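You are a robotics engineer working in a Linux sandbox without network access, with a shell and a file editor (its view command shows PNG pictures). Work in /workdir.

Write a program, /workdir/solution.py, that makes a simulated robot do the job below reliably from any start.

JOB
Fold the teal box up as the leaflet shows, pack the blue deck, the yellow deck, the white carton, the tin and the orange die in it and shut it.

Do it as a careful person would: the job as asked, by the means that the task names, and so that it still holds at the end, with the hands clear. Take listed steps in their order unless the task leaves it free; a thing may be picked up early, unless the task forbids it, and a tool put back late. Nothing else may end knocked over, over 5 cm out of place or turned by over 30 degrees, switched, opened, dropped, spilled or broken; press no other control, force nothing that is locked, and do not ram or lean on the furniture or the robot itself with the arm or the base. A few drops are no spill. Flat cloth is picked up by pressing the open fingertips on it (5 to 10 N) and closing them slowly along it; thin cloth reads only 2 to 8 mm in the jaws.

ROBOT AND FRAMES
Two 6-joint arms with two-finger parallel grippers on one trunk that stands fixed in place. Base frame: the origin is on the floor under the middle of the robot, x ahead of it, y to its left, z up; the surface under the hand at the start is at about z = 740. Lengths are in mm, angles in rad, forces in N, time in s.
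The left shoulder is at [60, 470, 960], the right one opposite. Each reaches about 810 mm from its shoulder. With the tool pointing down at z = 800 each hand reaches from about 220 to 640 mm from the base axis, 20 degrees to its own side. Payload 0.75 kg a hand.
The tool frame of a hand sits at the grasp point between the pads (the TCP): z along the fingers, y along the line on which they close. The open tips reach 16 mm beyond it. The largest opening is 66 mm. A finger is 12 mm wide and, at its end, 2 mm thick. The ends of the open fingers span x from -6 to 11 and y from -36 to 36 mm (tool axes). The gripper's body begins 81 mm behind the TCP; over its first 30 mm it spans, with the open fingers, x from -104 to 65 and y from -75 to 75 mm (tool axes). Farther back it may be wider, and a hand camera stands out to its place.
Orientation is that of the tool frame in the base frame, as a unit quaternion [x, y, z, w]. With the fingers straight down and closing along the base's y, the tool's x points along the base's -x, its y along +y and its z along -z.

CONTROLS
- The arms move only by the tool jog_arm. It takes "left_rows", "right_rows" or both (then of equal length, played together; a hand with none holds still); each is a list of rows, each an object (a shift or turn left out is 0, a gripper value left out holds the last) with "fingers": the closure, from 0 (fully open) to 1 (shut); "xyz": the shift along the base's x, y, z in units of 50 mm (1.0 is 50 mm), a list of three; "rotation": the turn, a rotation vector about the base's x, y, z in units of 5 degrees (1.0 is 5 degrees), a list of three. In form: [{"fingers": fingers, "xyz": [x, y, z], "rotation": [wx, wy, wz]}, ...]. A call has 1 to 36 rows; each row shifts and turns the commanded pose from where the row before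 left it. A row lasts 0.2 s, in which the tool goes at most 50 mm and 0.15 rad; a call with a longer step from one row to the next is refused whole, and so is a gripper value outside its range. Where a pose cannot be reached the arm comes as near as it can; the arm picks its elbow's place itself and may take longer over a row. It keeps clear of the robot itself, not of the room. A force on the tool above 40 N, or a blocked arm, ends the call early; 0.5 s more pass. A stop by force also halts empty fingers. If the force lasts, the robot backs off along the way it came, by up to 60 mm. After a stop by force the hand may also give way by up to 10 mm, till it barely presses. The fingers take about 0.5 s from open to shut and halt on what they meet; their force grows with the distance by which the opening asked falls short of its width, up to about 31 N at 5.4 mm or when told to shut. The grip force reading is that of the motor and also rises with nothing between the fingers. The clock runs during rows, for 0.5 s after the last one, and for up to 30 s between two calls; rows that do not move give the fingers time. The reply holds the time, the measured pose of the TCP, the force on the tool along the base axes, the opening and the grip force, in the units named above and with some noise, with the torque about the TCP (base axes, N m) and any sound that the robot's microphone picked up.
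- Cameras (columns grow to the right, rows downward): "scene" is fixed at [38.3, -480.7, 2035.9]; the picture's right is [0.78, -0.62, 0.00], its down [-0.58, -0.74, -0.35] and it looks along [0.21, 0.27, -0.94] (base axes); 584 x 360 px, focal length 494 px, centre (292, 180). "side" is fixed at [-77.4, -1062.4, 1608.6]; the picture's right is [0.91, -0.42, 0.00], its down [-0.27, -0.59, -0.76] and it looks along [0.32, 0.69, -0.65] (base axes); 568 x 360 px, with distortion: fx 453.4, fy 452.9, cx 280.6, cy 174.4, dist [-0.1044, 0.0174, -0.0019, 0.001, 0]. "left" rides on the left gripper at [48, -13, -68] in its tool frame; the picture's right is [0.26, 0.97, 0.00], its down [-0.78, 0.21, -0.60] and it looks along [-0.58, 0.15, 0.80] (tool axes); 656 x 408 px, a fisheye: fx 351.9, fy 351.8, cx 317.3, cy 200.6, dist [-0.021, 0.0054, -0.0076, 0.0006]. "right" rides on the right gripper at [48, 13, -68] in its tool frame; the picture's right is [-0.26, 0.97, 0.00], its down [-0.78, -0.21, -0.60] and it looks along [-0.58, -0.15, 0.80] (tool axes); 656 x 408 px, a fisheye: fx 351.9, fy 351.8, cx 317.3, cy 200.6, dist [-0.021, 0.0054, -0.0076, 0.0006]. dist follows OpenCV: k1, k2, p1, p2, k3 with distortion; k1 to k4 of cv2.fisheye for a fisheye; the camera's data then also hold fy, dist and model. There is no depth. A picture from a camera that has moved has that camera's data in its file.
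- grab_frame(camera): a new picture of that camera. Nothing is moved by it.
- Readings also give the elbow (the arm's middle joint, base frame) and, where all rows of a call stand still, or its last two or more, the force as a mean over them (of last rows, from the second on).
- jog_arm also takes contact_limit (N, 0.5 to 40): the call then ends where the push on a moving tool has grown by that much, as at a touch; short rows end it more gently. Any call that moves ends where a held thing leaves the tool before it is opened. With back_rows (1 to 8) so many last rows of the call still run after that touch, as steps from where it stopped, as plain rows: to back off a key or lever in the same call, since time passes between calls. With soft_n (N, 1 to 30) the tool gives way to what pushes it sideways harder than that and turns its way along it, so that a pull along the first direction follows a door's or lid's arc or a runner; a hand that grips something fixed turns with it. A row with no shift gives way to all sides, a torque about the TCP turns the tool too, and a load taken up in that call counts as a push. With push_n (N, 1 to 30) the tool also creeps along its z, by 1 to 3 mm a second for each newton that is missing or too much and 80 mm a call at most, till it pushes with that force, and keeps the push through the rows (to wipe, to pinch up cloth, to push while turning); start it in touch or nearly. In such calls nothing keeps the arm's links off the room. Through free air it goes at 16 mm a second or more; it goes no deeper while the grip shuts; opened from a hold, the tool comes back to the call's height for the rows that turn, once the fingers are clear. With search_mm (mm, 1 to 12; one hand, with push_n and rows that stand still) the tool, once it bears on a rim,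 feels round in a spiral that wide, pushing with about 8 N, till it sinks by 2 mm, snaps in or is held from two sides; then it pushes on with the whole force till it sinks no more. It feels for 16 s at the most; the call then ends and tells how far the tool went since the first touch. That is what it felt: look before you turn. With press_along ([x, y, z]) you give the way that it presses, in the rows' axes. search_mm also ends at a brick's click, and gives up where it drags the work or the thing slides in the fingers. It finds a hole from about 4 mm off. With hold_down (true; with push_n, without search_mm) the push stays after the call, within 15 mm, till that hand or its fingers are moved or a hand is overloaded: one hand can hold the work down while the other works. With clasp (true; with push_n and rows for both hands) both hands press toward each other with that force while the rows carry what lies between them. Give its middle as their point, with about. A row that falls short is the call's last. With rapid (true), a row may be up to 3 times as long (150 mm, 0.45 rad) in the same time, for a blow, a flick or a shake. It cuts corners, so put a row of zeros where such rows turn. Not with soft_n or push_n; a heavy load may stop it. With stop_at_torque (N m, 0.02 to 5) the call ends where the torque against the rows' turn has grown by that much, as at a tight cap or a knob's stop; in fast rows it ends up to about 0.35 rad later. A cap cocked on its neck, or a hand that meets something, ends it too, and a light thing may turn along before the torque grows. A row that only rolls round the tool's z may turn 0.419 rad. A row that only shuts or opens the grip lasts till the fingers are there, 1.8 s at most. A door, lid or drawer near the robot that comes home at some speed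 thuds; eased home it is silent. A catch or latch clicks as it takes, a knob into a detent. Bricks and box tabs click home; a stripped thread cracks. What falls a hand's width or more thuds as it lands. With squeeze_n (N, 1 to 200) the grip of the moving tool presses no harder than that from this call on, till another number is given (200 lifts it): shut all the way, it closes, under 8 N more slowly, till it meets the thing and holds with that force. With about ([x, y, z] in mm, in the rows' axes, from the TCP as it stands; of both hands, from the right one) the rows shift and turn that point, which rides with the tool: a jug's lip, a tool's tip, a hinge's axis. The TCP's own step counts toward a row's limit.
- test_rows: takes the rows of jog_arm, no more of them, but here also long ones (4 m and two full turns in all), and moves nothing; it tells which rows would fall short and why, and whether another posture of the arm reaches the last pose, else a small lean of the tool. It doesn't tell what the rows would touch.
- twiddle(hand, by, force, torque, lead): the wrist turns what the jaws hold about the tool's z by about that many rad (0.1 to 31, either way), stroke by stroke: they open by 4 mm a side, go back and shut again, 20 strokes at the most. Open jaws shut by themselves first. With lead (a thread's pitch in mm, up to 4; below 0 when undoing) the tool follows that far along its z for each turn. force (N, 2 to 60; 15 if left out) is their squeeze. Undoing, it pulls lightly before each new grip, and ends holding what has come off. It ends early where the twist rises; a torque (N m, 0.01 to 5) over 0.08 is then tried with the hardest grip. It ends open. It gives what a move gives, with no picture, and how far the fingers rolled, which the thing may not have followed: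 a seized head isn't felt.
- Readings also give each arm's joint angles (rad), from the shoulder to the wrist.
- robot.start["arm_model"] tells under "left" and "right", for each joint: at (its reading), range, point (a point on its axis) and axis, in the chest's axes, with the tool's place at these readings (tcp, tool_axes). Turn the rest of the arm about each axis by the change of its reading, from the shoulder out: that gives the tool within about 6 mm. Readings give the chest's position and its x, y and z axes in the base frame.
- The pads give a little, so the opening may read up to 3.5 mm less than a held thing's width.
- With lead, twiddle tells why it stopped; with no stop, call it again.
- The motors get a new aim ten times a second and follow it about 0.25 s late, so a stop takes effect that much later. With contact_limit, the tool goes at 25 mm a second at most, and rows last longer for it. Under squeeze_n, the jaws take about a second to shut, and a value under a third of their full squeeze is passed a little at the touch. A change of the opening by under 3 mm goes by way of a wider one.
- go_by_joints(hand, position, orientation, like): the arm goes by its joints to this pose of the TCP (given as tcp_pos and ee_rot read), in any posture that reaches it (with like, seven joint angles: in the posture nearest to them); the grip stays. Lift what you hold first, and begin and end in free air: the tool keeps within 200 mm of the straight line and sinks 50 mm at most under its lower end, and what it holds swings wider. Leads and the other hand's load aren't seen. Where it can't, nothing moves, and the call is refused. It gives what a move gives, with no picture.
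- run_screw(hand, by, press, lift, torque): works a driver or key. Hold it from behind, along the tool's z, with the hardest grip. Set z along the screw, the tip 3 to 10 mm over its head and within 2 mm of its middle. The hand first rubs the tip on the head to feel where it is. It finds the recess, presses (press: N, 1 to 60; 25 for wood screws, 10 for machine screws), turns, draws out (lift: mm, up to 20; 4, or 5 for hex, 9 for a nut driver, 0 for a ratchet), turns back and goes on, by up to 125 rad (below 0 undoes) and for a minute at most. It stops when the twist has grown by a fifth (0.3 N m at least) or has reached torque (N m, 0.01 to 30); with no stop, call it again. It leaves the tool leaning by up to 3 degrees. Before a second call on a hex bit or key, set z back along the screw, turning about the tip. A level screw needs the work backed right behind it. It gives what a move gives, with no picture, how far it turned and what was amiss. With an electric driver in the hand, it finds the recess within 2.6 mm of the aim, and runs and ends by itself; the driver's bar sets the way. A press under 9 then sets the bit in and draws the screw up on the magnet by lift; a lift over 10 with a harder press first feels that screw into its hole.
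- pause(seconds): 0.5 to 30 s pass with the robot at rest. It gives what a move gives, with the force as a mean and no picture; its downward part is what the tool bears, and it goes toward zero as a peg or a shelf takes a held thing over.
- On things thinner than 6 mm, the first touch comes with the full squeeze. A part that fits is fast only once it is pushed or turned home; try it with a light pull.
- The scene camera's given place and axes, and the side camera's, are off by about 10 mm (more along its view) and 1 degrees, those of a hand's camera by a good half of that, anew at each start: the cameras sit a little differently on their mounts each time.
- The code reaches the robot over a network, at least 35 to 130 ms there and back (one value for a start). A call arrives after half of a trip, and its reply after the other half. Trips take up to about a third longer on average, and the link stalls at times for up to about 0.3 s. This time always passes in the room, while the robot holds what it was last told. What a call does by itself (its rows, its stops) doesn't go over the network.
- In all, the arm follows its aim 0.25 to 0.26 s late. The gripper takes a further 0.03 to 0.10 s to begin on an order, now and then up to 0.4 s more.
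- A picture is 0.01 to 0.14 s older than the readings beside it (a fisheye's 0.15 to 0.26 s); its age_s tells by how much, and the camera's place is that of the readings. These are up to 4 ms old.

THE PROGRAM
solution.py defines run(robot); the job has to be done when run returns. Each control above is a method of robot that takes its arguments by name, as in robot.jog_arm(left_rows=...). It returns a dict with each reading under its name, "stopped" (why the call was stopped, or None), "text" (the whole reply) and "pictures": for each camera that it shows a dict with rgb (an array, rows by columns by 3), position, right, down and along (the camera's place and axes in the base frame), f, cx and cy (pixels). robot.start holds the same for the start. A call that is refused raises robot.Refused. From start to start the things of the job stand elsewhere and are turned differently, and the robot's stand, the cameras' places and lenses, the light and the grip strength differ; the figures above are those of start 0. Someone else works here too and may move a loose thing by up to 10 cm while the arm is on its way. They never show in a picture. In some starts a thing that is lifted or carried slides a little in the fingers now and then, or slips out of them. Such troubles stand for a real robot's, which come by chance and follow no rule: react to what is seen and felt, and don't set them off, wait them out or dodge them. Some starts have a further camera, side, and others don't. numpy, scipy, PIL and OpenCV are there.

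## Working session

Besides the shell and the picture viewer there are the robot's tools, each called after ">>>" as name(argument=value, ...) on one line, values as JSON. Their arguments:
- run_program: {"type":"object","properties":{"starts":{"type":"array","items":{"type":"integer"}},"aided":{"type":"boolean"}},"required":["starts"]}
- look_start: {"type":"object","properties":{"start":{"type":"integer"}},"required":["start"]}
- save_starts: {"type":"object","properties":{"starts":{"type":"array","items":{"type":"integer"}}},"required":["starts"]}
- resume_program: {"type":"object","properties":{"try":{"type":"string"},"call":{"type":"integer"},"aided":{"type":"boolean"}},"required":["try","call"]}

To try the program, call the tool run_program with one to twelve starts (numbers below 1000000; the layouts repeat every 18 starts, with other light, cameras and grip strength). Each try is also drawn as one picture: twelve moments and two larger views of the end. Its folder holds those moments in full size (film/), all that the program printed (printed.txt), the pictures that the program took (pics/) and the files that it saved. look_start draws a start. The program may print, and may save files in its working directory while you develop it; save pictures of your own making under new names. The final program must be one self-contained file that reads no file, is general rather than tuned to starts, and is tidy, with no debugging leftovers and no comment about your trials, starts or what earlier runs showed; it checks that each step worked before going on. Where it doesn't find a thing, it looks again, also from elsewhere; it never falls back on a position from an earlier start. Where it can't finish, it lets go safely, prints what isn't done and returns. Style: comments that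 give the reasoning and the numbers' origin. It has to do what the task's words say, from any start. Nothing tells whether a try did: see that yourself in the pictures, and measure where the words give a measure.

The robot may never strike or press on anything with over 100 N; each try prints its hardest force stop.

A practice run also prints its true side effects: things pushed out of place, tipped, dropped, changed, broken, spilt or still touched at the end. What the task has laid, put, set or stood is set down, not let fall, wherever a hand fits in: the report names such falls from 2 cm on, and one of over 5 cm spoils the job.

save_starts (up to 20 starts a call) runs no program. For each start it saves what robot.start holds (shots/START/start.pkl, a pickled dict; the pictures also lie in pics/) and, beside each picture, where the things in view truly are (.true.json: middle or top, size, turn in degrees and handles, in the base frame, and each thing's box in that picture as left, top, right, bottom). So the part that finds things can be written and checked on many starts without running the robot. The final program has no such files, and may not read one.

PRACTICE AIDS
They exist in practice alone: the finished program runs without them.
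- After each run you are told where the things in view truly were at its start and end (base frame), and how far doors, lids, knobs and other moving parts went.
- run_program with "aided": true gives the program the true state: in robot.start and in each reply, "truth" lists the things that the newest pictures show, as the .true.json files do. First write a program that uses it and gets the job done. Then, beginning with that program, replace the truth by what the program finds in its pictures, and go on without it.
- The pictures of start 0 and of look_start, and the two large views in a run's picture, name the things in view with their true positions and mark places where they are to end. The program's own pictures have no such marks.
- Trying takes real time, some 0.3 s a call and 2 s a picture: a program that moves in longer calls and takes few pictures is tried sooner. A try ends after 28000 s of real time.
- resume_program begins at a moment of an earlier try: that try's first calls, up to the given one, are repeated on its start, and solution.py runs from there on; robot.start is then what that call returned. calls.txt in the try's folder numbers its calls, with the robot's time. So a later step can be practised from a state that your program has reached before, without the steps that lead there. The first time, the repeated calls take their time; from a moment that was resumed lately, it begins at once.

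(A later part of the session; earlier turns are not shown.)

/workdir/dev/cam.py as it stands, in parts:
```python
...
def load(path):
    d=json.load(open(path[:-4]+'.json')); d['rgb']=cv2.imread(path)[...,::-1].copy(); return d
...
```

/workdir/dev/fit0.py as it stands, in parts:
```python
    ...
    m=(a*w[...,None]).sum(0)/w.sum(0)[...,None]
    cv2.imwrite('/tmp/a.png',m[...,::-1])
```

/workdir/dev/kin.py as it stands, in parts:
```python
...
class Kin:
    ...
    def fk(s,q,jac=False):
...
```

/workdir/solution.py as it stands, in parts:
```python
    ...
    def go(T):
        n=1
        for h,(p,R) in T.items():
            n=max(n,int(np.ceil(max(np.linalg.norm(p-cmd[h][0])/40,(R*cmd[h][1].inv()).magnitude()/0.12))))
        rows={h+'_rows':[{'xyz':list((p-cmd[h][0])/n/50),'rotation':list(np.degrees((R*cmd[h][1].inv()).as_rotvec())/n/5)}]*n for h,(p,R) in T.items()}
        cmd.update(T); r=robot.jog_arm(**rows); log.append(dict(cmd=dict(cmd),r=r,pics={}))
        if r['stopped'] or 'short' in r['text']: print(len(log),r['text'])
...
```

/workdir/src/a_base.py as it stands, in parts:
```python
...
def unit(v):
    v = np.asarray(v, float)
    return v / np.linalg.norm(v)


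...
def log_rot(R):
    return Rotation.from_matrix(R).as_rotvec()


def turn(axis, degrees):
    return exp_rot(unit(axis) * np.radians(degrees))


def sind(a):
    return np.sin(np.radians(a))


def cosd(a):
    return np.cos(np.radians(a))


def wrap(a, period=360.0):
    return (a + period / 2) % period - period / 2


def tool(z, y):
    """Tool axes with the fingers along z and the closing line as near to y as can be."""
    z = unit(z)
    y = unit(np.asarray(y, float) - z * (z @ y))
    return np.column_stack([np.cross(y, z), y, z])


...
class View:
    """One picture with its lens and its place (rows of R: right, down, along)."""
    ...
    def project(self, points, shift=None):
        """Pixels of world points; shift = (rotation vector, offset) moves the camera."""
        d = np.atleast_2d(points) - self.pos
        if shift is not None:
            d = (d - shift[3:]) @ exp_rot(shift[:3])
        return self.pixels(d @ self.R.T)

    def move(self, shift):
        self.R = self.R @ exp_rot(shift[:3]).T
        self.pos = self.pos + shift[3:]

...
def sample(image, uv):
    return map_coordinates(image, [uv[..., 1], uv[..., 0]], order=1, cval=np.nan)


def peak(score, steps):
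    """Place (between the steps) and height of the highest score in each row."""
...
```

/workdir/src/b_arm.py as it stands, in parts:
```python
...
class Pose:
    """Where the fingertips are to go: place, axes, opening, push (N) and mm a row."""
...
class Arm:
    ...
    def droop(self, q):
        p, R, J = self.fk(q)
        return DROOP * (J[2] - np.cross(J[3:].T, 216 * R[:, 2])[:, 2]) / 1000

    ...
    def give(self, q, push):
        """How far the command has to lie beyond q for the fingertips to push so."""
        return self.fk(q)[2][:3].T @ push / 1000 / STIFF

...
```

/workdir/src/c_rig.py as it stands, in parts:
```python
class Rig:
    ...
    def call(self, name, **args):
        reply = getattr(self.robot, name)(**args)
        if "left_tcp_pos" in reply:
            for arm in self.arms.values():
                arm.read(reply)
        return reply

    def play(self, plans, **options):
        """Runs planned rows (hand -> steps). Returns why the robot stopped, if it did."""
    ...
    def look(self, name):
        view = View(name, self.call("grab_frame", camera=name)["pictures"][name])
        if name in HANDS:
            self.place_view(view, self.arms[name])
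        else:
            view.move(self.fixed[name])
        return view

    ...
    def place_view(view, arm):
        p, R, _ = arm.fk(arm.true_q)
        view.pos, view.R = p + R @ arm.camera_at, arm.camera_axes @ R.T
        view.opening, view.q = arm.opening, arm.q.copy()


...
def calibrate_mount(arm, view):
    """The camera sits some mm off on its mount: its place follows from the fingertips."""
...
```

```bash
cd /workdir && cat > src/d_box.py <<'EOF'


# ---------------------------------------------------------------- the box

CARD = 2.5                    # the card's thickness
MID = TABLE + CARD / 2
SIDE_X, END_Y, WALL = 96.5, 81.5, 43.0     # the floor's half sizes, and the walls' height
EAR_Y, TOP_Y, INNER_Y, LID_Y, FLAP_Y, WING_X = 78.3, 124.5, 131.5, -124.6, -277.6, 92.0


def _mirrored(half):
    return half + [(-x, y) for x, y in reversed(half)]


def _panels():
    """name -> (parent, point on the crease, its axis, outline), as the blank lies flat. The
    box's x runs across it, its y toward the wall that rolls over. A positive angle folds up."""
    panels = {
        "floor": (None, None, None, _mirrored([(SIDE_X, END_Y), (SIDE_X, -END_Y)])),
        "front": ("floor", (0, END_Y), EX, _mirrored([(96.5, TOP_Y), (96.5, END_Y)])),
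        "top": ("front", (0, TOP_Y), EX, _mirrored([(93.2, INNER_Y), (93.2, TOP_Y)])),
        "inner": ("top", (0, INNER_Y), EX, _mirrored([(90, 171), (93.2, INNER_Y)])),
        "back": ("floor", (0, -END_Y), -EX, _mirrored([(96.5, -END_Y), (96.5, LID_Y)])),
        "lid": ("back", (0, LID_Y), -EX, _mirrored([(WING_X, LID_Y), (WING_X, FLAP_Y)])),
        "flap": ("lid", (0, FLAP_Y), -EX, _mirrored([(87.8, FLAP_Y), (76.2, -311.7)])),
    }
    for s in (1, -1):
        def flip(outline):
            return [(s * x, y) for x, y in outline][::s]
        panels[f"side{s}"] = ("floor", (s * SIDE_X, 0), -s * EY, flip(
            [(SIDE_X, EAR_Y), (139.5, EAR_Y), (139.5, -EAR_Y), (SIDE_X, -EAR_Y)]))
        panels[f"front ear{s}"] = (f"side{s}", (0, EAR_Y), EX, flip(
            [(99.3, 132.8), (126.8, 132.8), (137.4, 113.6), (137.4, EAR_Y), (99.3, EAR_Y)]))
        panels[f"back ear{s}"] = (f"side{s}", (0, -EAR_Y), -EX, flip(
            [(99.3, -EAR_Y), (137.8, -EAR_Y), (137.8, -106.3), (128.2, -125.3), (99.3, -125.3)]))
        panels[f"wing{s}"] = ("lid", (s * WING_X, 0), -s * EY, flip(
            [(WING_X, -127.7), (105, -133.3), (118, -148), (128.1, -166.7), (128.1, -256.5), (WING_X, -269.6)]))
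    return panels


PANELS = _panels()
TABS = [((s * 36, 174), (s * 68, 174))[::s] for s in (1, -1)]


class Box:
    """The box's place on the table and the angles of its creases (degrees)."""

    def __init__(self, x, y, yaw):
        self.x, self.y, self.yaw = x, y, yaw
        self.angle = {name: 0.0 for name in PANELS}

    @property
    def R(self):
        return turn(EZ, self.yaw)

    def at(self, x, y, z=0.0):
        """World place of a point given in the box's axes, z from the table."""
        return self.R @ vec(x, y, z) + [self.x, self.y, TABLE]

    def local(self, p):
        return (np.asarray(p) - [self.x, self.y, TABLE]) @ self.R

    def frames(self):
        """Each panel's turn and shift from the flat blank into the world."""
        out = {}
        for name, (parent, point, axis, _) in PANELS.items():
            if parent is None:
                out[name] = (self.R, vec(self.x, self.y, MID))
            else:
                R, t = out[parent]
                R1, c = R @ turn(axis, self.angle[name]), vec(*point, 0)
                out[name] = (R1, t + R @ c - R1 @ c)
        return out


def _flat_outline(spacing=4.0):
    """Points along the flat blank's rim with their outward normals."""
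    shapes = [np.array(p[3], np.float32) for p in PANELS.values()]
    edges = [(a, b) for s in shapes for a, b in zip(s, np.roll(s, -1, 0))] + [np.array(t) for t in TABS]
    points, normals = [], []
    for a, b in edges:
        length = np.linalg.norm(b - a)
        d = (b - a) / length
        n = vec(-d[1], d[0])
        for s in np.arange(2.5, length - 2, spacing):
            p = a + s * d
            on_tab = abs(p[1] - 171) < 0.1 and 32 < abs(p[0]) < 72
            if not on_tab and all(cv2.pointPolygonTest(c, tuple(p + 6 * n), True) < -2 for c in shapes):
                points.append([*p, 0])
                normals.append([*n, 0])
    return np.array(points), np.array(normals)


RIM, RIM_NORMALS = _flat_outline()


def tealness(rgb):
    rgb = rgb.astype(np.float32)
    return (rgb[..., 1] + rgb[..., 2]) / 2 - rgb[..., 0]


def find_rim(view, points, normals, reach, shift=None):
    """Where, along the normal in the picture, teal ends near each projected point."""
    uv = view.project(points, shift)
    along = view.project(points + np.cross(normals, EZ), shift) - uv
    n = np.column_stack([along[:, 1], -along[:, 0]]) / (np.linalg.norm(along, axis=1)[:, None] + 1e-9)
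    n *= np.sign(((view.project(points + normals, shift) - uv) * n).sum(1))[:, None]
    steps = np.arange(-reach - 4, reach + 4.1, 0.5)
    line = uv[:, None] + n[:, None] * steps[:, None]
    teal, light = sample(tealness(view.rgb), line), sample(view.rgb.mean(2), line)
    at, height, k = peak(-gaussian_filter1d(np.nan_to_num(teal), 2, axis=1, order=1)[:, 8:-8], steps[8:-8])
    i = np.arange(len(uv))
    # What lies beyond has to be neither teal nor the black of the robot.
    ok = (height > 3) & (teal[i, k + 2] > 18) & (teal[i, k + 14] < 15) & (light[i, k + 14] > 55)
    return uv + n * at[:, None], n, ok & ~np.isnan(teal).any(1)


def fit_camera_to_blank(view, box, reaches, sigma=(0.1, 20.0)):
    """The camera's shift that lays the flat blank's rim over the one in the picture."""
    points, normals = RIM @ box.R.T + box.at(0, 0, CARD), RIM_NORMALS @ box.R.T
    x, prior = np.zeros(6), np.repeat(sigma, 3)
    for reach in reaches:
        found, n, ok = find_rim(view, points, normals, reach, x)
        fit = least_squares(lambda x: np.r_[((view.project(points[ok], x) - found[ok]) * n[ok]).sum(1), x / prior],
                            x, loss="cauchy", f_scale=max(0.7, reach / 5), x_scale=prior)
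        x = fit.x
    error = np.abs(fit.fun[:-6])
    return x, fit.jac.T @ fit.jac, int((error < 1).sum()), ok.sum()
EOF
cat > src/e_cal.py <<'EOF'


def camera_error(arm, q, pos, R):
    """The shift from the hand camera's place at joint angles q to a place (pos, R)."""
    p1, R1, _ = arm.fk(q)
    return np.r_[log_rot(R.T @ arm.camera_axes @ R1.T), pos - p1 - R1 @ arm.camera_at]


def whiten(information, floor=(0.003, 0.5)):
    """Weights for a camera's shift; the floor stands for what the picture's fit can't know."""
    spread = np.linalg.inv(information) * 0.25 + np.diag(np.repeat(floor, 3) ** 2)
    return np.linalg.inv(np.linalg.cholesky(spread))


def calibrate_joints(arm, sightings):
    def residuals(x):
        return np.concatenate([W @ camera_error(arm, q + x, pos, R) for q, pos, R, W in sightings] + [x / 0.05])
    arm.offset = least_squares(residuals, arm.offset, loss="soft_l1", x_scale=0.01).x
    arm.local = np.zeros(6)


def sight_blank(rig, hand, box, reaches=(12, 8, 5, 3), floor=(0.006, 2.0)):
    view = rig.look(hand)
    shift, information, good, seen = fit_camera_to_blank(view, box, reaches)
    view.move(shift)
    return (view.q, view.pos, view.R, whiten(information, floor)), good, seen


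def correct(rig, hand, box):
    arm = rig.arms[hand]
    (q, pos, R, W), good, seen = sight_blank(rig, hand, box, floor=(0.002, 0.2))
    before = arm.p
    arm.local = least_squares(lambda x: np.r_[W @ camera_error(arm, q + arm.offset + x, pos, R), x / 0.01],
                              arm.local, x_scale=0.01).x
    return good, seen, arm.p - before
EOF
cat > dev/devtools.py <<'EOF'


import pickle, os
np.set_printoptions(suppress=True, linewidth=200, precision=1)
TN={'front wall':'front','wall top':'top','inner wall':'inner','back wall':'back','lid':'lid','lid flap':'flap','left side':'side1','right side':'side-1','left front ear':'front ear1','right front ear':'front ear-1','left back ear':'back ear1','right back ear':'back ear-1','left lid wing':'wing1','right lid wing':'wing-1'}
class Spy:
    """counts calls, keeps the truth"""
    def __init__(s,robot,n=0):
        s._r=robot; s.n=n; s.start=robot.start; s.truth={}; s.Refused=robot.Refused; s.log=[]; s.fresh=set(); s.take(robot.start)
    def take(s,r):
        if 'truth' in r and r.get('pictures'):
            s.fresh=set()
            for t in r['truth']: s.truth[t['name']]=t; s.fresh.add(t['name'])
    def __getattr__(s,name):
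        def f(**k):
            s.n+=1; r=getattr(s._r,name)(**k); s.take(r); s.last=r
            extra=[l for l in r['text'].split('\n') if not l.startswith(('left_','right_','chest','time','taken','left joints','right joints','truth'))]
            if extra or r['stopped']: print('  !!',s.n,r['stopped'],extra)
            s.log.append((s.n,name,k,{a:b for a,b in r.items() if a!='pictures'}))
            return r
        return f
def angles(spy):
    return {TN[n[9:]]:round(t['now']) for n,t in spy.truth.items() if n[9:] in TN and n in spy.fresh and abs(t['now'])>=0.5}
def true_box(spy):
    t=spy.truth['teal box']; b=Box(t['centre'][0],t['centre'][1],wrap(t['yaw']-180))
    for n,u in spy.truth.items():
        if n[9:] in TN: b.angle[TN[n[9:]]]=u['now']
    return b
def status(rig,box,h,msg=''):
    a=rig.arms[h]; t=rig.robot.truth.get('teal box',{})
    Rb=box.R.T@a.R
    print(f'{rig.robot.n:3d} {msg} {h[0]} p',box.local(a.p),'z',(Rb[:,2]*100).round().astype(int),'y',(Rb[:,1]*100).round().astype(int),'op',a.opening,'g',a.grip,'F',a.force@box.R,'|',t.get('centre'),t.get('yaw'),t.get('tilt'),angles(rig.robot))
def save(rig,name,**state):
    r=rig.robot; rig.robot=None
    pickle.dump((r.n,r.truth,{k:(v.__dict__ if False else v) for k,v in dict(state,rig=rig).items()}),open(f'ck_{name}.pkl','wb')); rig.robot=r
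    print('== checkpoint',name,'call',r.n)
    pickle.dump(r.log,open('log.pkl','wb'))
def restore(robot,path):
    n,truth,state=pickle.load(open('/workdir/runs/'+path,'rb'))
    spy=Spy(robot,n); spy.truth={**truth,**spy.truth}; state['rig'].robot=spy
    return state
import sys,types
_m=types.ModuleType('sol'); sys.modules['sol']=_m
for _n,_c in list(globals().items()):
    if isinstance(_c,type) and _c.__module__==__name__: _c.__module__='sol'; setattr(_m,_n,_c)
EOF
cat > build.sh <<'EOF'
#!/bin/bash
cd /workdir; cat src/[a-y]_*.py dev/devtools.py "$1" > solution.py; python3 -m py_compile solution.py
EOF
chmod +x build.sh; mkdir -p exp; cat > exp/e1.py <<'EOF'

def setup(robot):
    rig=Rig(Spy(robot)); box=true_box(rig.robot)
    for h in HANDS:
        v=View(h,robot.start['pictures'][h]); rig.place_view(v,rig.arms[h]); calibrate_mount(rig.arms[h],v)
    R=box.R; S=[]
    for (x,y,z),zz,yy in (((0,-60,150),(-.5,0,-1),(0,1,0)),((-40,0,130),(0,-.4,-1),(-1,.3,0)),((60,-20,130),(.1,-.3,-1),(-1,0,0)),((0,-120,150),(0,.1,-1),(-1,0,0))):
        rig.go('right',[Pose(box.at(x,y,z),R@tool(zz,yy))])
        s,good,seen=sight_blank(rig,'right',box,(40,30,20,12,8,5,3)); S.append(s); calibrate_joints(rig.arms['right'],S)
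        print(good,seen,np.degrees(rig.arms['right'].offset))
    return rig,box
def run(robot):
    rig,box=setup(robot); h='right'; a=rig.arms[h]; R=box.R
    T=R@tool((0,0,-1),(-1,0,0))
    for z in (40,10):
        rig.go(h,[Pose(box.at(-111,30,z),T)],within=1.5); status(rig,box,h,'above'); print(correct(rig,h,box))
    rig.go(h,[Pose(box.at(-111,30,10),T)],within=1.5); status(rig,box,h,'above')
    save(rig,'above',box=box)
    T=turn(R@EY,-2.2)@T
    for f in (0,3,6,9):
        rig.move(h,[Pose(box.at(-111,30,1.2),T,push=(0,0,-f),step=3)],rest=2); status(rig,box,h,f'press {f}'); print(correct(rig,h,box))
    save(rig,'press',box=box)
    for op in (60,54,48):
        rig.play({h:[(a.order,a.slack,op,a.push)]*3}); rig.look(h); status(rig,box,h,'close')
    rig.look('side')
    save(rig,'closed',box=box)
EOF
./build.sh exp/e1.py
```

```text
(no output)
```

>>> run_program(starts=[2], aided=true)

```text
start 2: the program ran to its end; ended at 36 s after 28 calls; force stops 0; side effects: travel box is still touched; travel box right side is still touched; picture: runs/006_start2/film.png
truly, at the start (base frame, mm): teal box middle [419.0, -180.0, 741.0], turned 177.0 degrees; blue deck middle [484.0, 151.0, 758.0], turned -87.0 degrees; teal box inside top [418.0, -182.0, 743.0], turned 177.0 degrees; yellow deck middle [483.0, 55.0, 758.0], turned -94.0 degrees; white carton middle [383.0, 56.0, 762.0], turned -85.0 degrees; tin middle [384.0, 152.0, 761.0], turned -90.0 degrees; orange die middle [293.0, 104.0, 761.0], turned -76.0 degrees; red parts board middle [388.0, 104.0, 744.0], turned -90.0 degrees; teal box right side middle [301.0, -174.0, 741.0], turned to 0.0 degrees (shut 90.0, open 0.0); teal box inner wall middle [427.0, -28.0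, 741.0], turned to 0.0 degrees (shut 90.0, open 0.0); teal box right front ear middle [306.0, -69.0, 741.0], turned to -0.0 degrees (shut 90.0, open 0.0); teal box wall top middle [425.0, -52.0, 741.0], turned to -0.0 degrees (shut 90.0, open 0.0); teal box front wall middle [424.0, -77.0, 741.0], turned to -0.0 degrees (shut 90.0, open 0.0); teal box right back ear middle [295.0, -276.0, 741.0], turned to 0.0 degrees (shut 90.0, open 0.0); teal box back wall middle [413.0, -283.0, 741.0], turned to -0.0 degrees (shut 90.0, open 0.0); teal box left side middle [537.0, -187.0, 741.0], turned to 0.0 degrees (shut 90.0, open 0.0)
truly, at the end (base frame, mm): teal box middle [419.0, -180.0, 741.0], turned 177.0 degrees; blue deck middle [484.0, 151.0, 758.0], turned -87.0 degrees; teal box inside top [419.0, -181.0, 743.0], turned 177.0 degrees; yellow deck middle [483.0, 55.0, 758.0], turned -94.0 degrees; white carton middle [383.0, 56.0, 762.0], turned -85.0 degrees; tin middle [384.0, 152.0, 761.0], turned -90.0 degrees; orange die middle [293.0, 104.0, 761.0], turned -76.0 degrees; teal box right side middle [301.0, -173.0, 741.0], turned to 0.1 degrees (shut 90.0, open 0.0); teal box right front ear middle [307.0, -68.0, 741.0], turned to 0.0 degrees (shut 90.0, open 0.0); teal box front wall middle [424.0, -77.0, 742.0], turned to 0.0 degrees (shut 90.0, open 0.0); teal box right back ear middle [296.0, -276.0, 741.0], turned to 0.1 degrees (shut 90.0, open 0.0); teal box wall top middle [426.0, -52.0, 742.0], turned to -0.0 degrees (shut 90.0, open 0.0); teal box inner wall middle [427.0, -27.0, 742.0], turned to -0.0 degrees (shut 90.0, open 0.0); teal box back wall middle [413.0, -283.0, 741.0], turned to 0.1 degrees (shut 90.0, open 0.0); teal box left side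 middle [537.0, -186.0, 742.0], turned to 0.0 degrees (shut 90.0, open 0.0); teal box left front ear middle [542.0, -81.0, 742.0], turned to -0.0 degrees (shut 90.0, open 0.0)
truly, parts that move: teal box right side turns from 90 (shut) to 0 (open) degrees: 0 at the start, 0 to 0.1 on the way, 0.1 at the end; teal box inner wall turns from 90 (shut) to 0 (open) degrees: 0 at the start, 0 to 0 on the way, -0 at the end; teal box right front ear turns from 90 (shut) to 0 (open) degrees: -0 at the start, -0 to -0 on the way, 0 at the end; teal box wall top turns from 90 (shut) to 0 (open) degrees: -0 at the start, -0 to -0 on the way, -0 at the end; teal box front wall turns from 90 (shut) to 0 (open) degrees: -0 at the start, -0 to -0 on the way, 0 at the end; teal box right back ear turns from 90 (shut) to 0 (open) degrees: 0 at the start, 0 to 0.1 on the way, 0.1 at the end; teal box back wall turns from 90 (shut) to 0 (open) degrees: -0 at the start, -0 to 0.1 on the way, 0.1 at the end; teal box left side turns from 90 (shut) to 0 (open) degrees: 0 at the start, 0 to 0 on the way, 0 at the end
164 178 [ 1.   1.4 -2.2 -0.8  1.   4.9]
125 140 [ 0.5  0.7 -1.1 -0.7  0.5  4.1]
136 139 [ 0.4  0.5 -0.7 -0.6  0.4  3.8]
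150 151 [ 0.5  0.6 -0.9 -0.7  0.5  4. ]
  9 above r p [-111.1   30.5   38.8] z [   0   -1 -100] y [-100    0    0] op 66.1 g 0.1 F [-1.1 -3.   1.2] | [419.0, -180.0, 741.0] 177.0 0 {}
(64, np.int64(64), array([-0.7, -3.2,  2.2]))
 11 above r p [-111.2   29.3    9.3] z [   0   -1 -100] y [-100    1    0] op 66.1 g 0.0 F [-0.7 -0.9  1.8] | [419.0, -180.0, 741.0] 177.0 0 {}
(58, np.int64(58), array([ 0.3,  1. , -1. ]))
 13 above r p [-111.7   29.1    9.6] z [   0    0 -100] y [-100    0    0] op 66.1 g 0.0 F [ 2.3  3.5 -1.6] | [419.0, -180.0, 741.0] 177.0 0 {}
== checkpoint above call 13
 14 press 0 r p [-110.4   30.5    2.4] z [   4   -1 -100] y [-100    0   -4] op 65.6 g 0.1 F [-1.2 -1.   7.5] | [419.0, -180.0, 741.0] 177.0 0 {}
(43, np.int64(46), array([-0.5, -0.2,  0.1]))
 16 press 3 r p [-110.7   30.     2.2] z [   4   -1 -100] y [-100    0   -4] op 65.5 g 0.2 F [-1.1 -1.  15.8] | [419.0, -180.0, 741.0] 177.0 0 {}
(57, np.int64(58), array([ 0.4, -2.4,  0.5]))
 18 press 6 r p [-109.8   28.4    2.9] z [   3   -1 -100] y [-100    1   -3] op 65.2 g 0.2 F [ -6.7 -10.8  27.9] | [419.0, -180.0, 741.0] 177.0 0 {}
(53, np.int64(57), array([-0.2,  0.6, -0.2]))
 20 press 9 r p [-110.2   28.9    2.6] z [   4   -1 -100] y [-100    1   -4] op 65.5 g 0.0 F [-0.9 -2.2 37. ] | [419.0, -180.0, 741.0] 177.0 0 {}
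(44, np.int64(47), array([-0.2,  2.6,  0.9]))
== checkpoint press call 21
 23 close r p [-108.9   31.4    3.6] z [   4   -1 -100] y [-100    1   -4] op 61.8 g 5.2 F [-0.2 -3.2 30.6] | [419.0, -180.0, 741.0] 177.0 0 {}
 25 close r p [-108.7   31.5    3.6] z [   4   -1 -100] y [-100    1   -4] op 61.5 g 19.2 F [ 0.2 -2.6 33.5] | [419.0, -180.0, 741.0] 177.0 0 {}
 27 close r p [-108.7   31.5    3.6] z [   4   -1 -100] y [-100    1   -4] op 61.0 g 25.2 F [-0.9 -3.8 33.3] | [419.0, -180.0, 741.0] 177.0 0 {}
== checkpoint closed call 28
```

```bash
cd /workdir; cat > dev/show.py <<'EOF'
import sys,glob,cv2,numpy as np,os
# show.py run [n1 n2 ...|-k for last k] 
run=sorted(glob.glob('/workdir/runs/'+sys.argv[1]+'*'))[-1] if sys.argv[1]!='L' else sorted(glob.glob('/workdir/runs/*'))[-1]
fs=sorted(glob.glob(run+'/pics/*.png'),key=lambda f:int(os.path.basename(f).split('_')[0])); fs=[f for f in fs if '/000_' not in f]
a=sys.argv[2:]; cols=3
if a and a[0].startswith('c'): cols=int(a[0][1:]); a=a[1:]
if not a: print([os.path.basename(f)[:-4] for f in fs]); sys.exit()
if a[0].startswith('-'): fs=fs[int(a[0]):]
else: fs=[fs[int(i)] for i in a]
ims=[]
for f in fs:
    im=cv2.imread(f)
    if 'left' in f or 'right' in f: im=cv2.rotate(im,cv2.ROTATE_180)
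    im=(255*(im/255.)**0.75).astype(np.uint8)
    im=cv2.resize(im,(656,408),interpolation=cv2.INTER_CUBIC); cv2.putText(im,os.path.basename(f)[:-4],(4,18),0,.6,(0,255,255),2); ims.append(im)
cols=min(cols,len(ims))
while len(ims)%cols: ims.append(ims[0]*0)
g=np.vstack([np.hstack(ims[i:i+cols]) for i in range(0,len(ims),cols)])
if g.shape[1]>1600: g=cv2.resize(g,None,fx=1600/g.shape[1],fy=1600/g.shape[1],interpolation=cv2.INTER_AREA)
cv2.imwrite('/tmp/a.png',g)
EOF
cat $(ls -d runs/* | tail -1)/printed.txt; python3 dev/show.py L -9
```

```text
164 178 [ 1.   1.4 -2.2 -0.8  1.   4.9]
125 140 [ 0.5  0.7 -1.1 -0.7  0.5  4.1]
136 139 [ 0.4  0.5 -0.7 -0.6  0.4  3.8]
150 151 [ 0.5  0.6 -0.9 -0.7  0.5  4. ]
  9 above r p [-111.1   30.5   38.8] z [   0   -1 -100] y [-100    0    0] op 66.1 g 0.1 F [-1.1 -3.   1.2] | [419.0, -180.0, 741.0] 177.0 0 {}
(64, np.int64(64), array([-0.7, -3.2,  2.2]))
 11 above r p [-111.2   29.3    9.3] z [   0   -1 -100] y [-100    1    0] op 66.1 g 0.0 F [-0.7 -0.9  1.8] | [419.0, -180.0, 741.0] 177.0 0 {}
(58, np.int64(58), array([ 0.3,  1. , -1. ]))
 13 above r p [-111.7   29.1    9.6] z [   0    0 -100] y [-100    0    0] op 66.1 g 0.0 F [ 2.3  3.5 -1.6] | [419.0, -180.0, 741.0] 177.0 0 {}
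== checkpoint above call 13
 14 press 0 r p [-110.4   30.5    2.4] z [   4   -1 -100] y [-100    0   -4] op 65.6 g 0.1 F [-1.2 -1.   7.5] | [419.0, -180.0, 741.0] 177.0 0 {}
(43, np.int64(46), array([-0.5, -0.2,  0.1]))
 16 press 3 r p [-110.7   30.     2.2] z [   4   -1 -100] y [-100    0   -4] op 65.5 g 0.2 F [-1.1 -1.  15.8] | [419.0, -180.0, 741.0] 177.0 0 {}
(57, np.int64(58), array([ 0.4, -2.4,  0.5]))
 18 press 6 r p [-109.8   28.4    2.9] z [   3   -1 -100] y [-100    1   -3] op 65.2 g 0.2 F [ -6.7 -10.8  27.9] | [419.0, -180.0, 741.0] 177.0 0 {}
(53, np.int64(57), array([-0.2,  0.6, -0.2]))
 20 press 9 r p [-110.2   28.9    2.6] z [   4   -1 -100] y [-100    1   -4] op 65.5 g 0.0 F [-0.9 -2.2 37. ] | [419.0, -180.0, 741.0] 177.0 0 {}
(44, np.int64(47), array([-0.2,  2.6,  0.9]))
== checkpoint press call 21
 23 close r p [-108.9   31.4    3.6] z [   4   -1 -100] y [-100    1   -4] op 61.8 g 5.2 F [-0.2 -3.2 30.6] | [419.0, -180.0, 741.0] 177.0 0 {}
 25 close r p [-108.7   31.5    3.6] z [   4   -1 -100] y [-100    1   -4] op 61.5 g 19.2 F [ 0.2 -2.6 33.5] | [419.0, -180.0, 741.0] 177.0 0 {}
 27 close r p [-108.7   31.5    3.6] z [   4   -1 -100] y [-100    1   -4] op 61.0 g 25.2 F [-0.9 -3.8 33.3] | [419.0, -180.0, 741.0] 177.0 0 {}
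== checkpoint closed call 28
```

View /tmp/a.png

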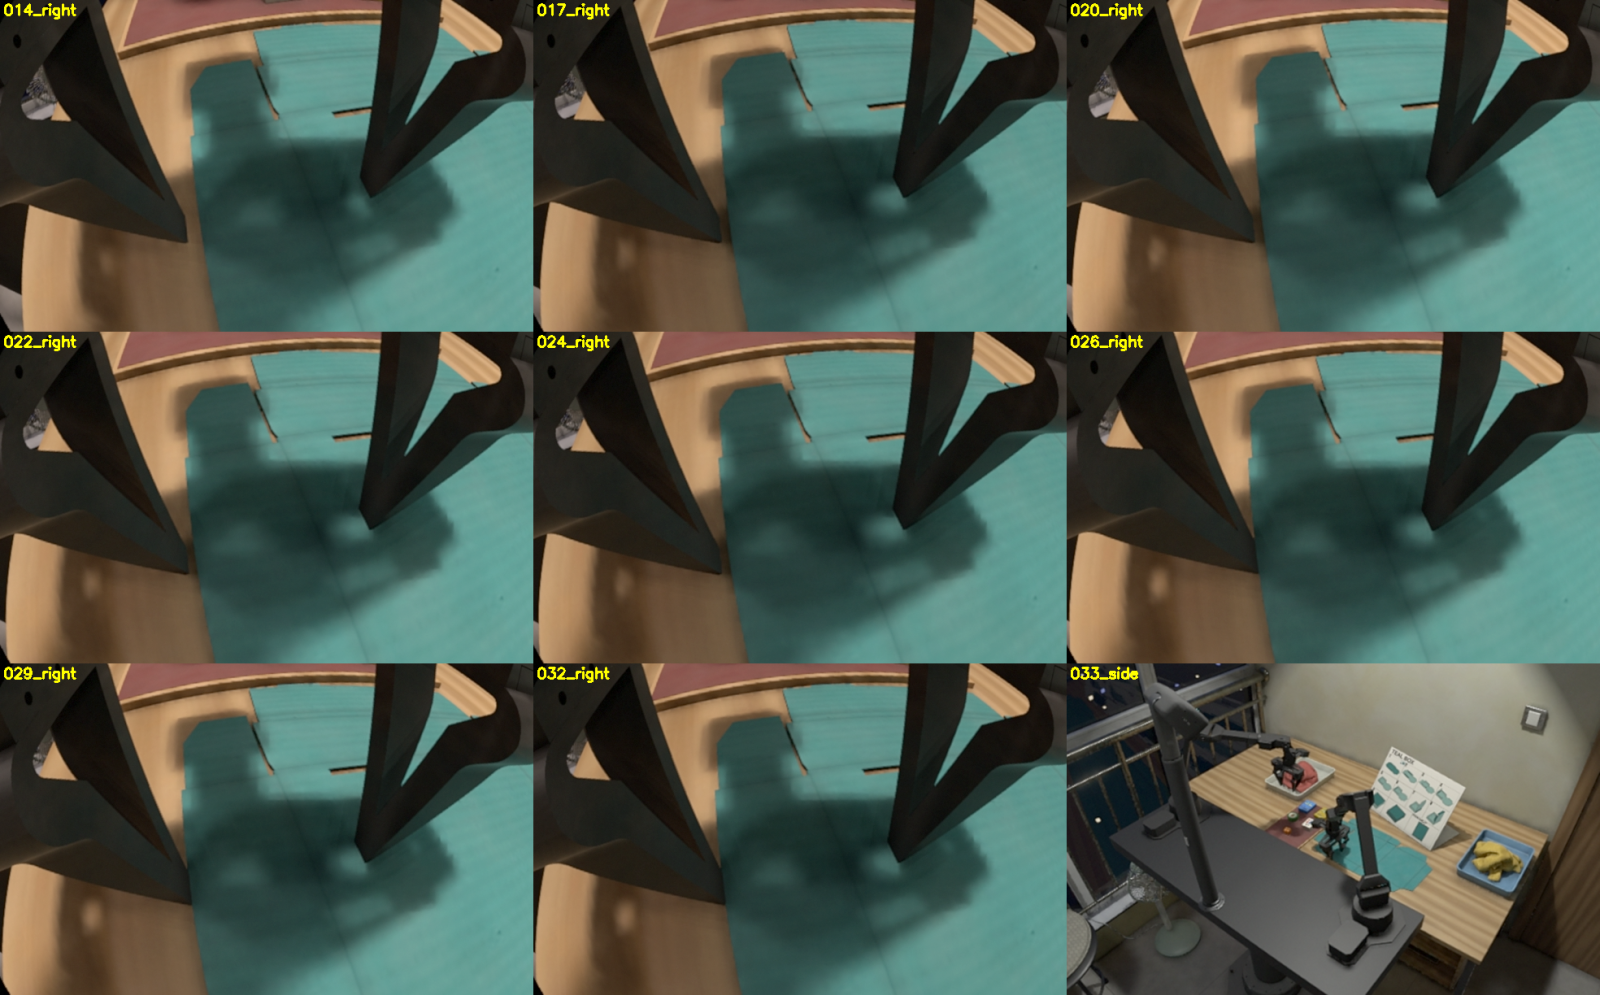

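```bash
cd /workdir && sed -i 's/^STIFF = .*/STIFF = vec(200.0, 270.0, 270.0, 100.0, 100.0, 50.0)/' src/b_arm.py && cat > exp/e2.py <<'EOF'

def pinch_pose(box,s,y,theta,xi,inward=0,push=8,step=2,dz=0):
    O=vec(SIDE_X+(WALL-inward)*cosd(theta),0,(WALL-inward)*sind(theta)+dz); I=vec(xi,0,CARD)
    c=unit(O-I); z=vec(c[2],0,-c[0]); m=(O+I)/2; M=vec(s,1,1)
    return Pose(box.at(s*m[0],y,m[2]),box.R@tool(z*M,c*M*(-s)),np.linalg.norm(O-I),(0,0,-push),step)
def run(robot):
    S=restore(robot,'006_start2/ck_above.pkl'); rig,box=S['rig'],S['box']; h='right'; a=rig.arms[h]; R=box.R
    P=pinch_pose(box,-1,30,0,77.5,-4,push=3,dz=-1)
    P.R=box.R@tool(box.R.T@P.R[:,2],-box.R.T@P.R[:,1])
    def PP(*a,**k):
        P=pinch_pose(box,-1,30,*a,**k); P.R=P.R@turn(EZ,180); return P
    print(box.R.T@P.R,box.R.T@a.R)
    prev=PP(0,77.5,-4,push=4,dz=-1); rig.move(h,[prev],rest=2); status(rig,box,h,'press')
    for th,xi,inw in ((0,79,1),(5,81,3),(15,83,3),(30,85,3),(45,86,3)):
        P=PP(th,xi,inw); rig.move(h,[P],begin=prev,rest=2); prev=P; rig.look(h); status(rig,box,h,f'th {th} op {P.opening:.1f}')
    save(rig,'45',box=box)
    P=PP(45,86,3,push=0); P.opening=66; rig.move(h,[P],begin=prev,rest=4); rig.look(h); status(rig,box,h,'open')
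    rig.call('pause',seconds=5); rig.look(h); status(rig,box,h,'wait')
    save(rig,'open',box=box)
EOF
./build.sh exp/e2.py
```

```text
(no output)
```

>>> resume_program(try="006_start2", call=13, aided=true)

```text
start 2: the program crashed; ended at 17 s after 0 calls; force stops 0; side effects: none; picture: runs/007_start2/film.png
truly, at the start (base frame, mm): teal box middle [419.0, -180.0, 741.0], turned 177.0 degrees; blue deck middle [484.0, 151.0, 758.0], turned -87.0 degrees; teal box inside top [418.0, -182.0, 743.0], turned 177.0 degrees; yellow deck middle [483.0, 55.0, 758.0], turned -94.0 degrees; white carton middle [383.0, 56.0, 762.0], turned -85.0 degrees; tin middle [384.0, 152.0, 761.0], turned -90.0 degrees; orange die middle [293.0, 104.0, 761.0], turned -76.0 degrees; red parts board middle [388.0, 104.0, 744.0], turned -90.0 degrees; teal box right side middle [301.0, -174.0, 741.0], turned to 0.0 degrees (shut 90.0, open 0.0); teal box inner wall middle [427.0, -28.0, 741.0], turned to 0.0 degrees (shut 90.0, open 0.0); teal box right front ear middle [306.0, -69.0, 741.0], turned to -0.0 degrees (shut 90.0, open 0.0); teal box wall top middle [425.0, -52.0, 741.0], turned to -0.0 degrees (shut 90.0, open 0.0); teal box front wall middle [424.0, -77.0, 741.0], turned to -0.0 degrees (shut 90.0, open 0.0); teal box right back ear middle [295.0, -276.0, 741.0], turned to 0.0 degrees (shut 90.0, open 0.0); teal box back wall middle [413.0, -283.0, 741.0], turned to -0.0 degrees (shut 90.0, open 0.0); teal box left side middle [537.0, -187.0, 741.0], turned to 0.0 degrees (shut 90.0, open 0.0)
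truly, at the end (base frame, mm): teal box middle [419.0, -180.0, 741.0], turned 177.0 degrees; blue deck middle [484.0, 151.0, 758.0], turned -87.0 degrees; teal box inside top [418.0, -182.0, 743.0], turned 177.0 degrees; yellow deck middle [483.0, 55.0, 758.0], turned -94.0 degrees; white carton middle [383.0, 56.0, 762.0], turned -85.0 degrees; tin middle [384.0, 152.0, 761.0], turned -90.0 degrees; orange die middle [293.0, 104.0, 761.0], turned -76.0 degrees; teal box right side middle [301.0, -174.0, 741.0], turned to 0.0 degrees (shut 90.0, open 0.0); teal box right front ear middle [306.0, -69.0, 741.0], turned to -0.0 degrees (shut 90.0, open 0.0); teal box front wall middle [424.0, -77.0, 741.0], turned to -0.0 degrees (shut 90.0, open 0.0); teal box right back ear middle [295.0, -276.0, 741.0], turned to 0.0 degrees (shut 90.0, open 0.0); teal box wall top middle [425.0, -52.0, 741.0], turned to -0.0 degrees (shut 90.0, open 0.0); teal box inner wall middle [427.0, -28.0, 741.0], turned to 0.0 degrees (shut 90.0, open 0.0); teal box back wall middle [413.0, -283.0, 741.0], turned to -0.0 degrees (shut 90.0, open 0.0); teal box left side middle [537.0, -187.0, 741.0], turned to 0.0 degrees (shut 90.0, open 0.0); teal box right lid wing middle [299.0, -378.0, 741.0], turned to 0.0 degrees (shut 90.0, open 0.0)
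truly, parts that move: teal box right side turns from 90 (shut) to 0 (open) degrees: 0 at the start, 0 to 0 on the way, 0 at the end; teal box inner wall turns from 90 (shut) to 0 (open) degrees: 0 at the start, 0 to 0 on the way, 0 at the end; teal box right front ear turns from 90 (shut) to 0 (open) degrees: -0 at the start, -0 to -0 on the way, -0 at the end; teal box wall top turns from 90 (shut) to 0 (open) degrees: -0 at the start, -0 to -0 on the way, -0 at the end; teal box front wall turns from 90 (shut) to 0 (open) degrees: -0 at the start, -0 to -0 on the way, -0 at the end; teal box right back ear turns from 90 (shut) to 0 (open) degrees: 0 at the start, 0 to 0 on the way, 0 at the end; teal box back wall turns from 90 (shut) to 0 (open) degrees: -0 at the start, -0 to -0 on the way, -0 at the end; teal box left side turns from 90 (shut) to 0 (open) degrees: 0 at the start, 0 to 0 on the way, 0 at the end
[[-0.   1.   0.1]
 [ 1.   0.   0. ]
 [ 0.   0.1 -1. ]] [[ 0. -1. -0.]
 [-1. -0.  0.]
 [-0.  0. -1.]]
Traceback (most recent call last):
  File "solution.py", line 602, in run
    prev=PP(0,77.5,-4,push=4,dz=-1); rig.move(h,[prev],rest=2); status(rig,box,h,'press')
                                     ~~~~~~~~^^^^^^^^^^^^^^^^^
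  File "solution.py", line 311, in move
    steps = self.arms[hand].plan(poses, begin)
  File "solution.py", line 242, in plan
    raise Failed(f"the {self.name} arm can't reach {to.p.round()}")
sol.Failed: the right arm can't reach [ 310. -144.  741.]
```

```bash
cd /workdir; python3 dev/show.py L -6
```

```text
Traceback (most recent call last):
  File "/workdir/dev/show.py", line 17, in <module>
    while len(ims)%cols: ims.append(ims[0]*0)
          ~~~~~~~~^~~~~
ZeroDivisionError: integer modulo by zero
```

View /tmp/a.png

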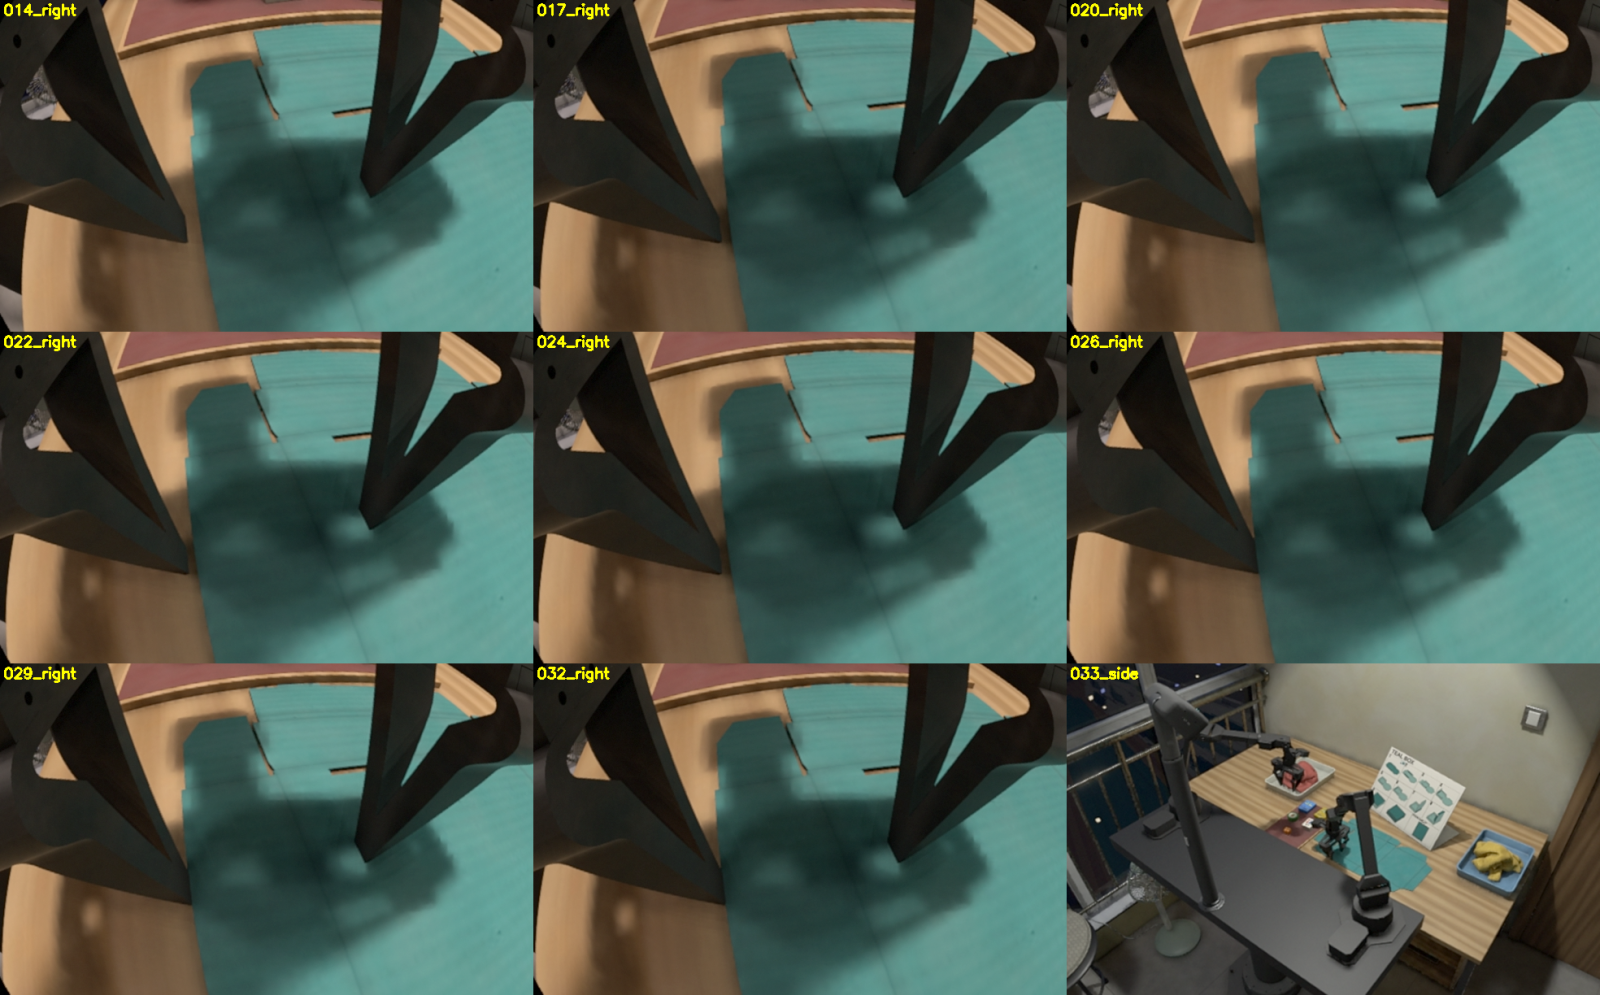

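```bash
cd /workdir && sed -i 's/ P.R=P.R@turn(EZ,180); return P/ return P/; /^    P=pinch_pose(box,-1,30,0,77.5/d; /^    P.R=box.R@tool(box.R.T/d; /print(box.R.T@P.R/d' exp/e2.py && cat > dev/mock.py <<'EOF'
# dry run: perfect arms, stale pictures.  mock.py START
import sys,os,pickle,runpy,numpy as np,io,contextlib
from scipy.spatial.transform import Rotation as Rot
os.makedirs('/tmp/mock',exist_ok=True); os.chdir('/tmp/mock')
G=runpy.run_path('/workdir/solution.py'); G=G['run'].__globals__
st=pickle.load(open(f'/workdir/shots/{sys.argv[1]}/start.pkl','rb'))
import json
th={}
for c in ['scene','side','left','right']:
    for t in json.load(open(f'/workdir/shots/{sys.argv[1]}/pics/000_{c}.true.json'))['things']: th[t['name']]=t
st['truth']=list(th.values())
class Rb:
    start=st
    class Refused(Exception): pass
    def __getattr__(s,n):
        def f(**k):
            for h in('left','right'):
                rows=k.get(h+'_rows',[]); assert len(rows)<=36
                for r in rows: assert np.linalg.norm(r['xyz'])<1 and np.linalg.norm(r['rotation'])*5<8.59,r
            return dict(stopped=None,text='',pictures={k['camera']:st['pictures'][k['camera']]} if 'camera' in k else {})
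        return f
play=G['Rig'].play
def play2(self,plans,**o):
    r=play(self,plans,**o)
    for h in plans:
        a=self.arms[h]; a.q=a.order+a.droop(a.q)-a.bias-a.slack-a.give(a.q,a.push); a.opening=a.opening_asked
    return r
G['Rig'].play=play2
G['MOCK']=True
if 'correct' in G: G['correct']=lambda *a,**k:None
if 'calibrate_joints' in G: G['calibrate_joints']=lambda *a,**k:None
b=io.StringIO()
try:
    with contextlib.redirect_stdout(b): G['run'](Rb())
    print('mock ok')
finally:
    if len(sys.argv)>2: print(b.getvalue())
EOF
./build.sh exp/e2.py; python3 dev/mock.py 2 v
```

```text
mock ok
  !! 14 None ['']
 14 press r p [-110.7   29.8    0.6] z [   5    0 -100] y [-100    0   -5] op 66.0927378764112 g 0.0 F [ 2.3  3.5 -1.6] | [419.0, -180.0, 741.0] 177.0 0 {}
  !! 15 None ['']
  !! 16 None ['']
 16 th 0 op 59.6 r p [-108.7   30.1    1.3] z [   4    0 -100] y [-100    0   -4] op 59.552497848536966 g 0.0 F [ 2.3  3.5 -1.6] | [419.0, -180.0, 741.0] 177.0 0 {}
  !! 17 None ['']
  !! 18 None ['']
 18 th 5 op 55.4 r p [-108.4   30.3    3.2] z [  -2    0 -100] y [-100    0    2] op 55.356573928344154 g 0.0 F [ 2.3  3.5 -1.6] | [419.0, -180.0, 741.0] 177.0 0 {}
  !! 19 None ['']
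  !! 20 None ['']
 20 th 15 op 52.7 r p [-108.4   30.5    6.8] z [-15   0 -99] y [-99   0  15] op 52.72509917839595 g 0.0 F [ 2.3  3.5 -1.6] | [419.0, -180.0, 741.0] 177.0 0 {}
  !! 21 None ['']
  !! 22 None ['']
 22 th 30 op 49.3 r p [-106.8   30.7   11.8] z [-35   0 -94] y [-94   0  35] op 49.34818508802208 g 0.0 F [ 2.3  3.5 -1.6] | [419.0, -180.0, 741.0] 177.0 0 {}
  !! 23 None ['']
  !! 24 None ['']
 24 th 45 op 46.6 r p [-104.2   30.6   15.8] z [-55   0 -84] y [-84   0  55] op 46.573043060974555 g 0.0 F [ 2.3  3.5 -1.6] | [419.0, -180.0, 741.0] 177.0 0 {}
== checkpoint 45 call 24
  !! 25 None ['']
  !! 26 None ['']
 26 open r p [-105.4   30.    15.4] z [-55   0 -83] y [-83   0  55] op 66.0 g 0.0 F [ 2.3  3.5 -1.6] | [419.0, -180.0, 741.0] 177.0 0 {}
  !! 27 None ['']
  !! 28 None ['']
 28 wait r p [-105.4   30.    15.4] z [-55   0 -83] y [-83   0  55] op 66.0 g 0.0 F [ 2.3  3.5 -1.6] | [419.0, -180.0, 741.0] 177.0 0 {}
== checkpoint open call 28
```

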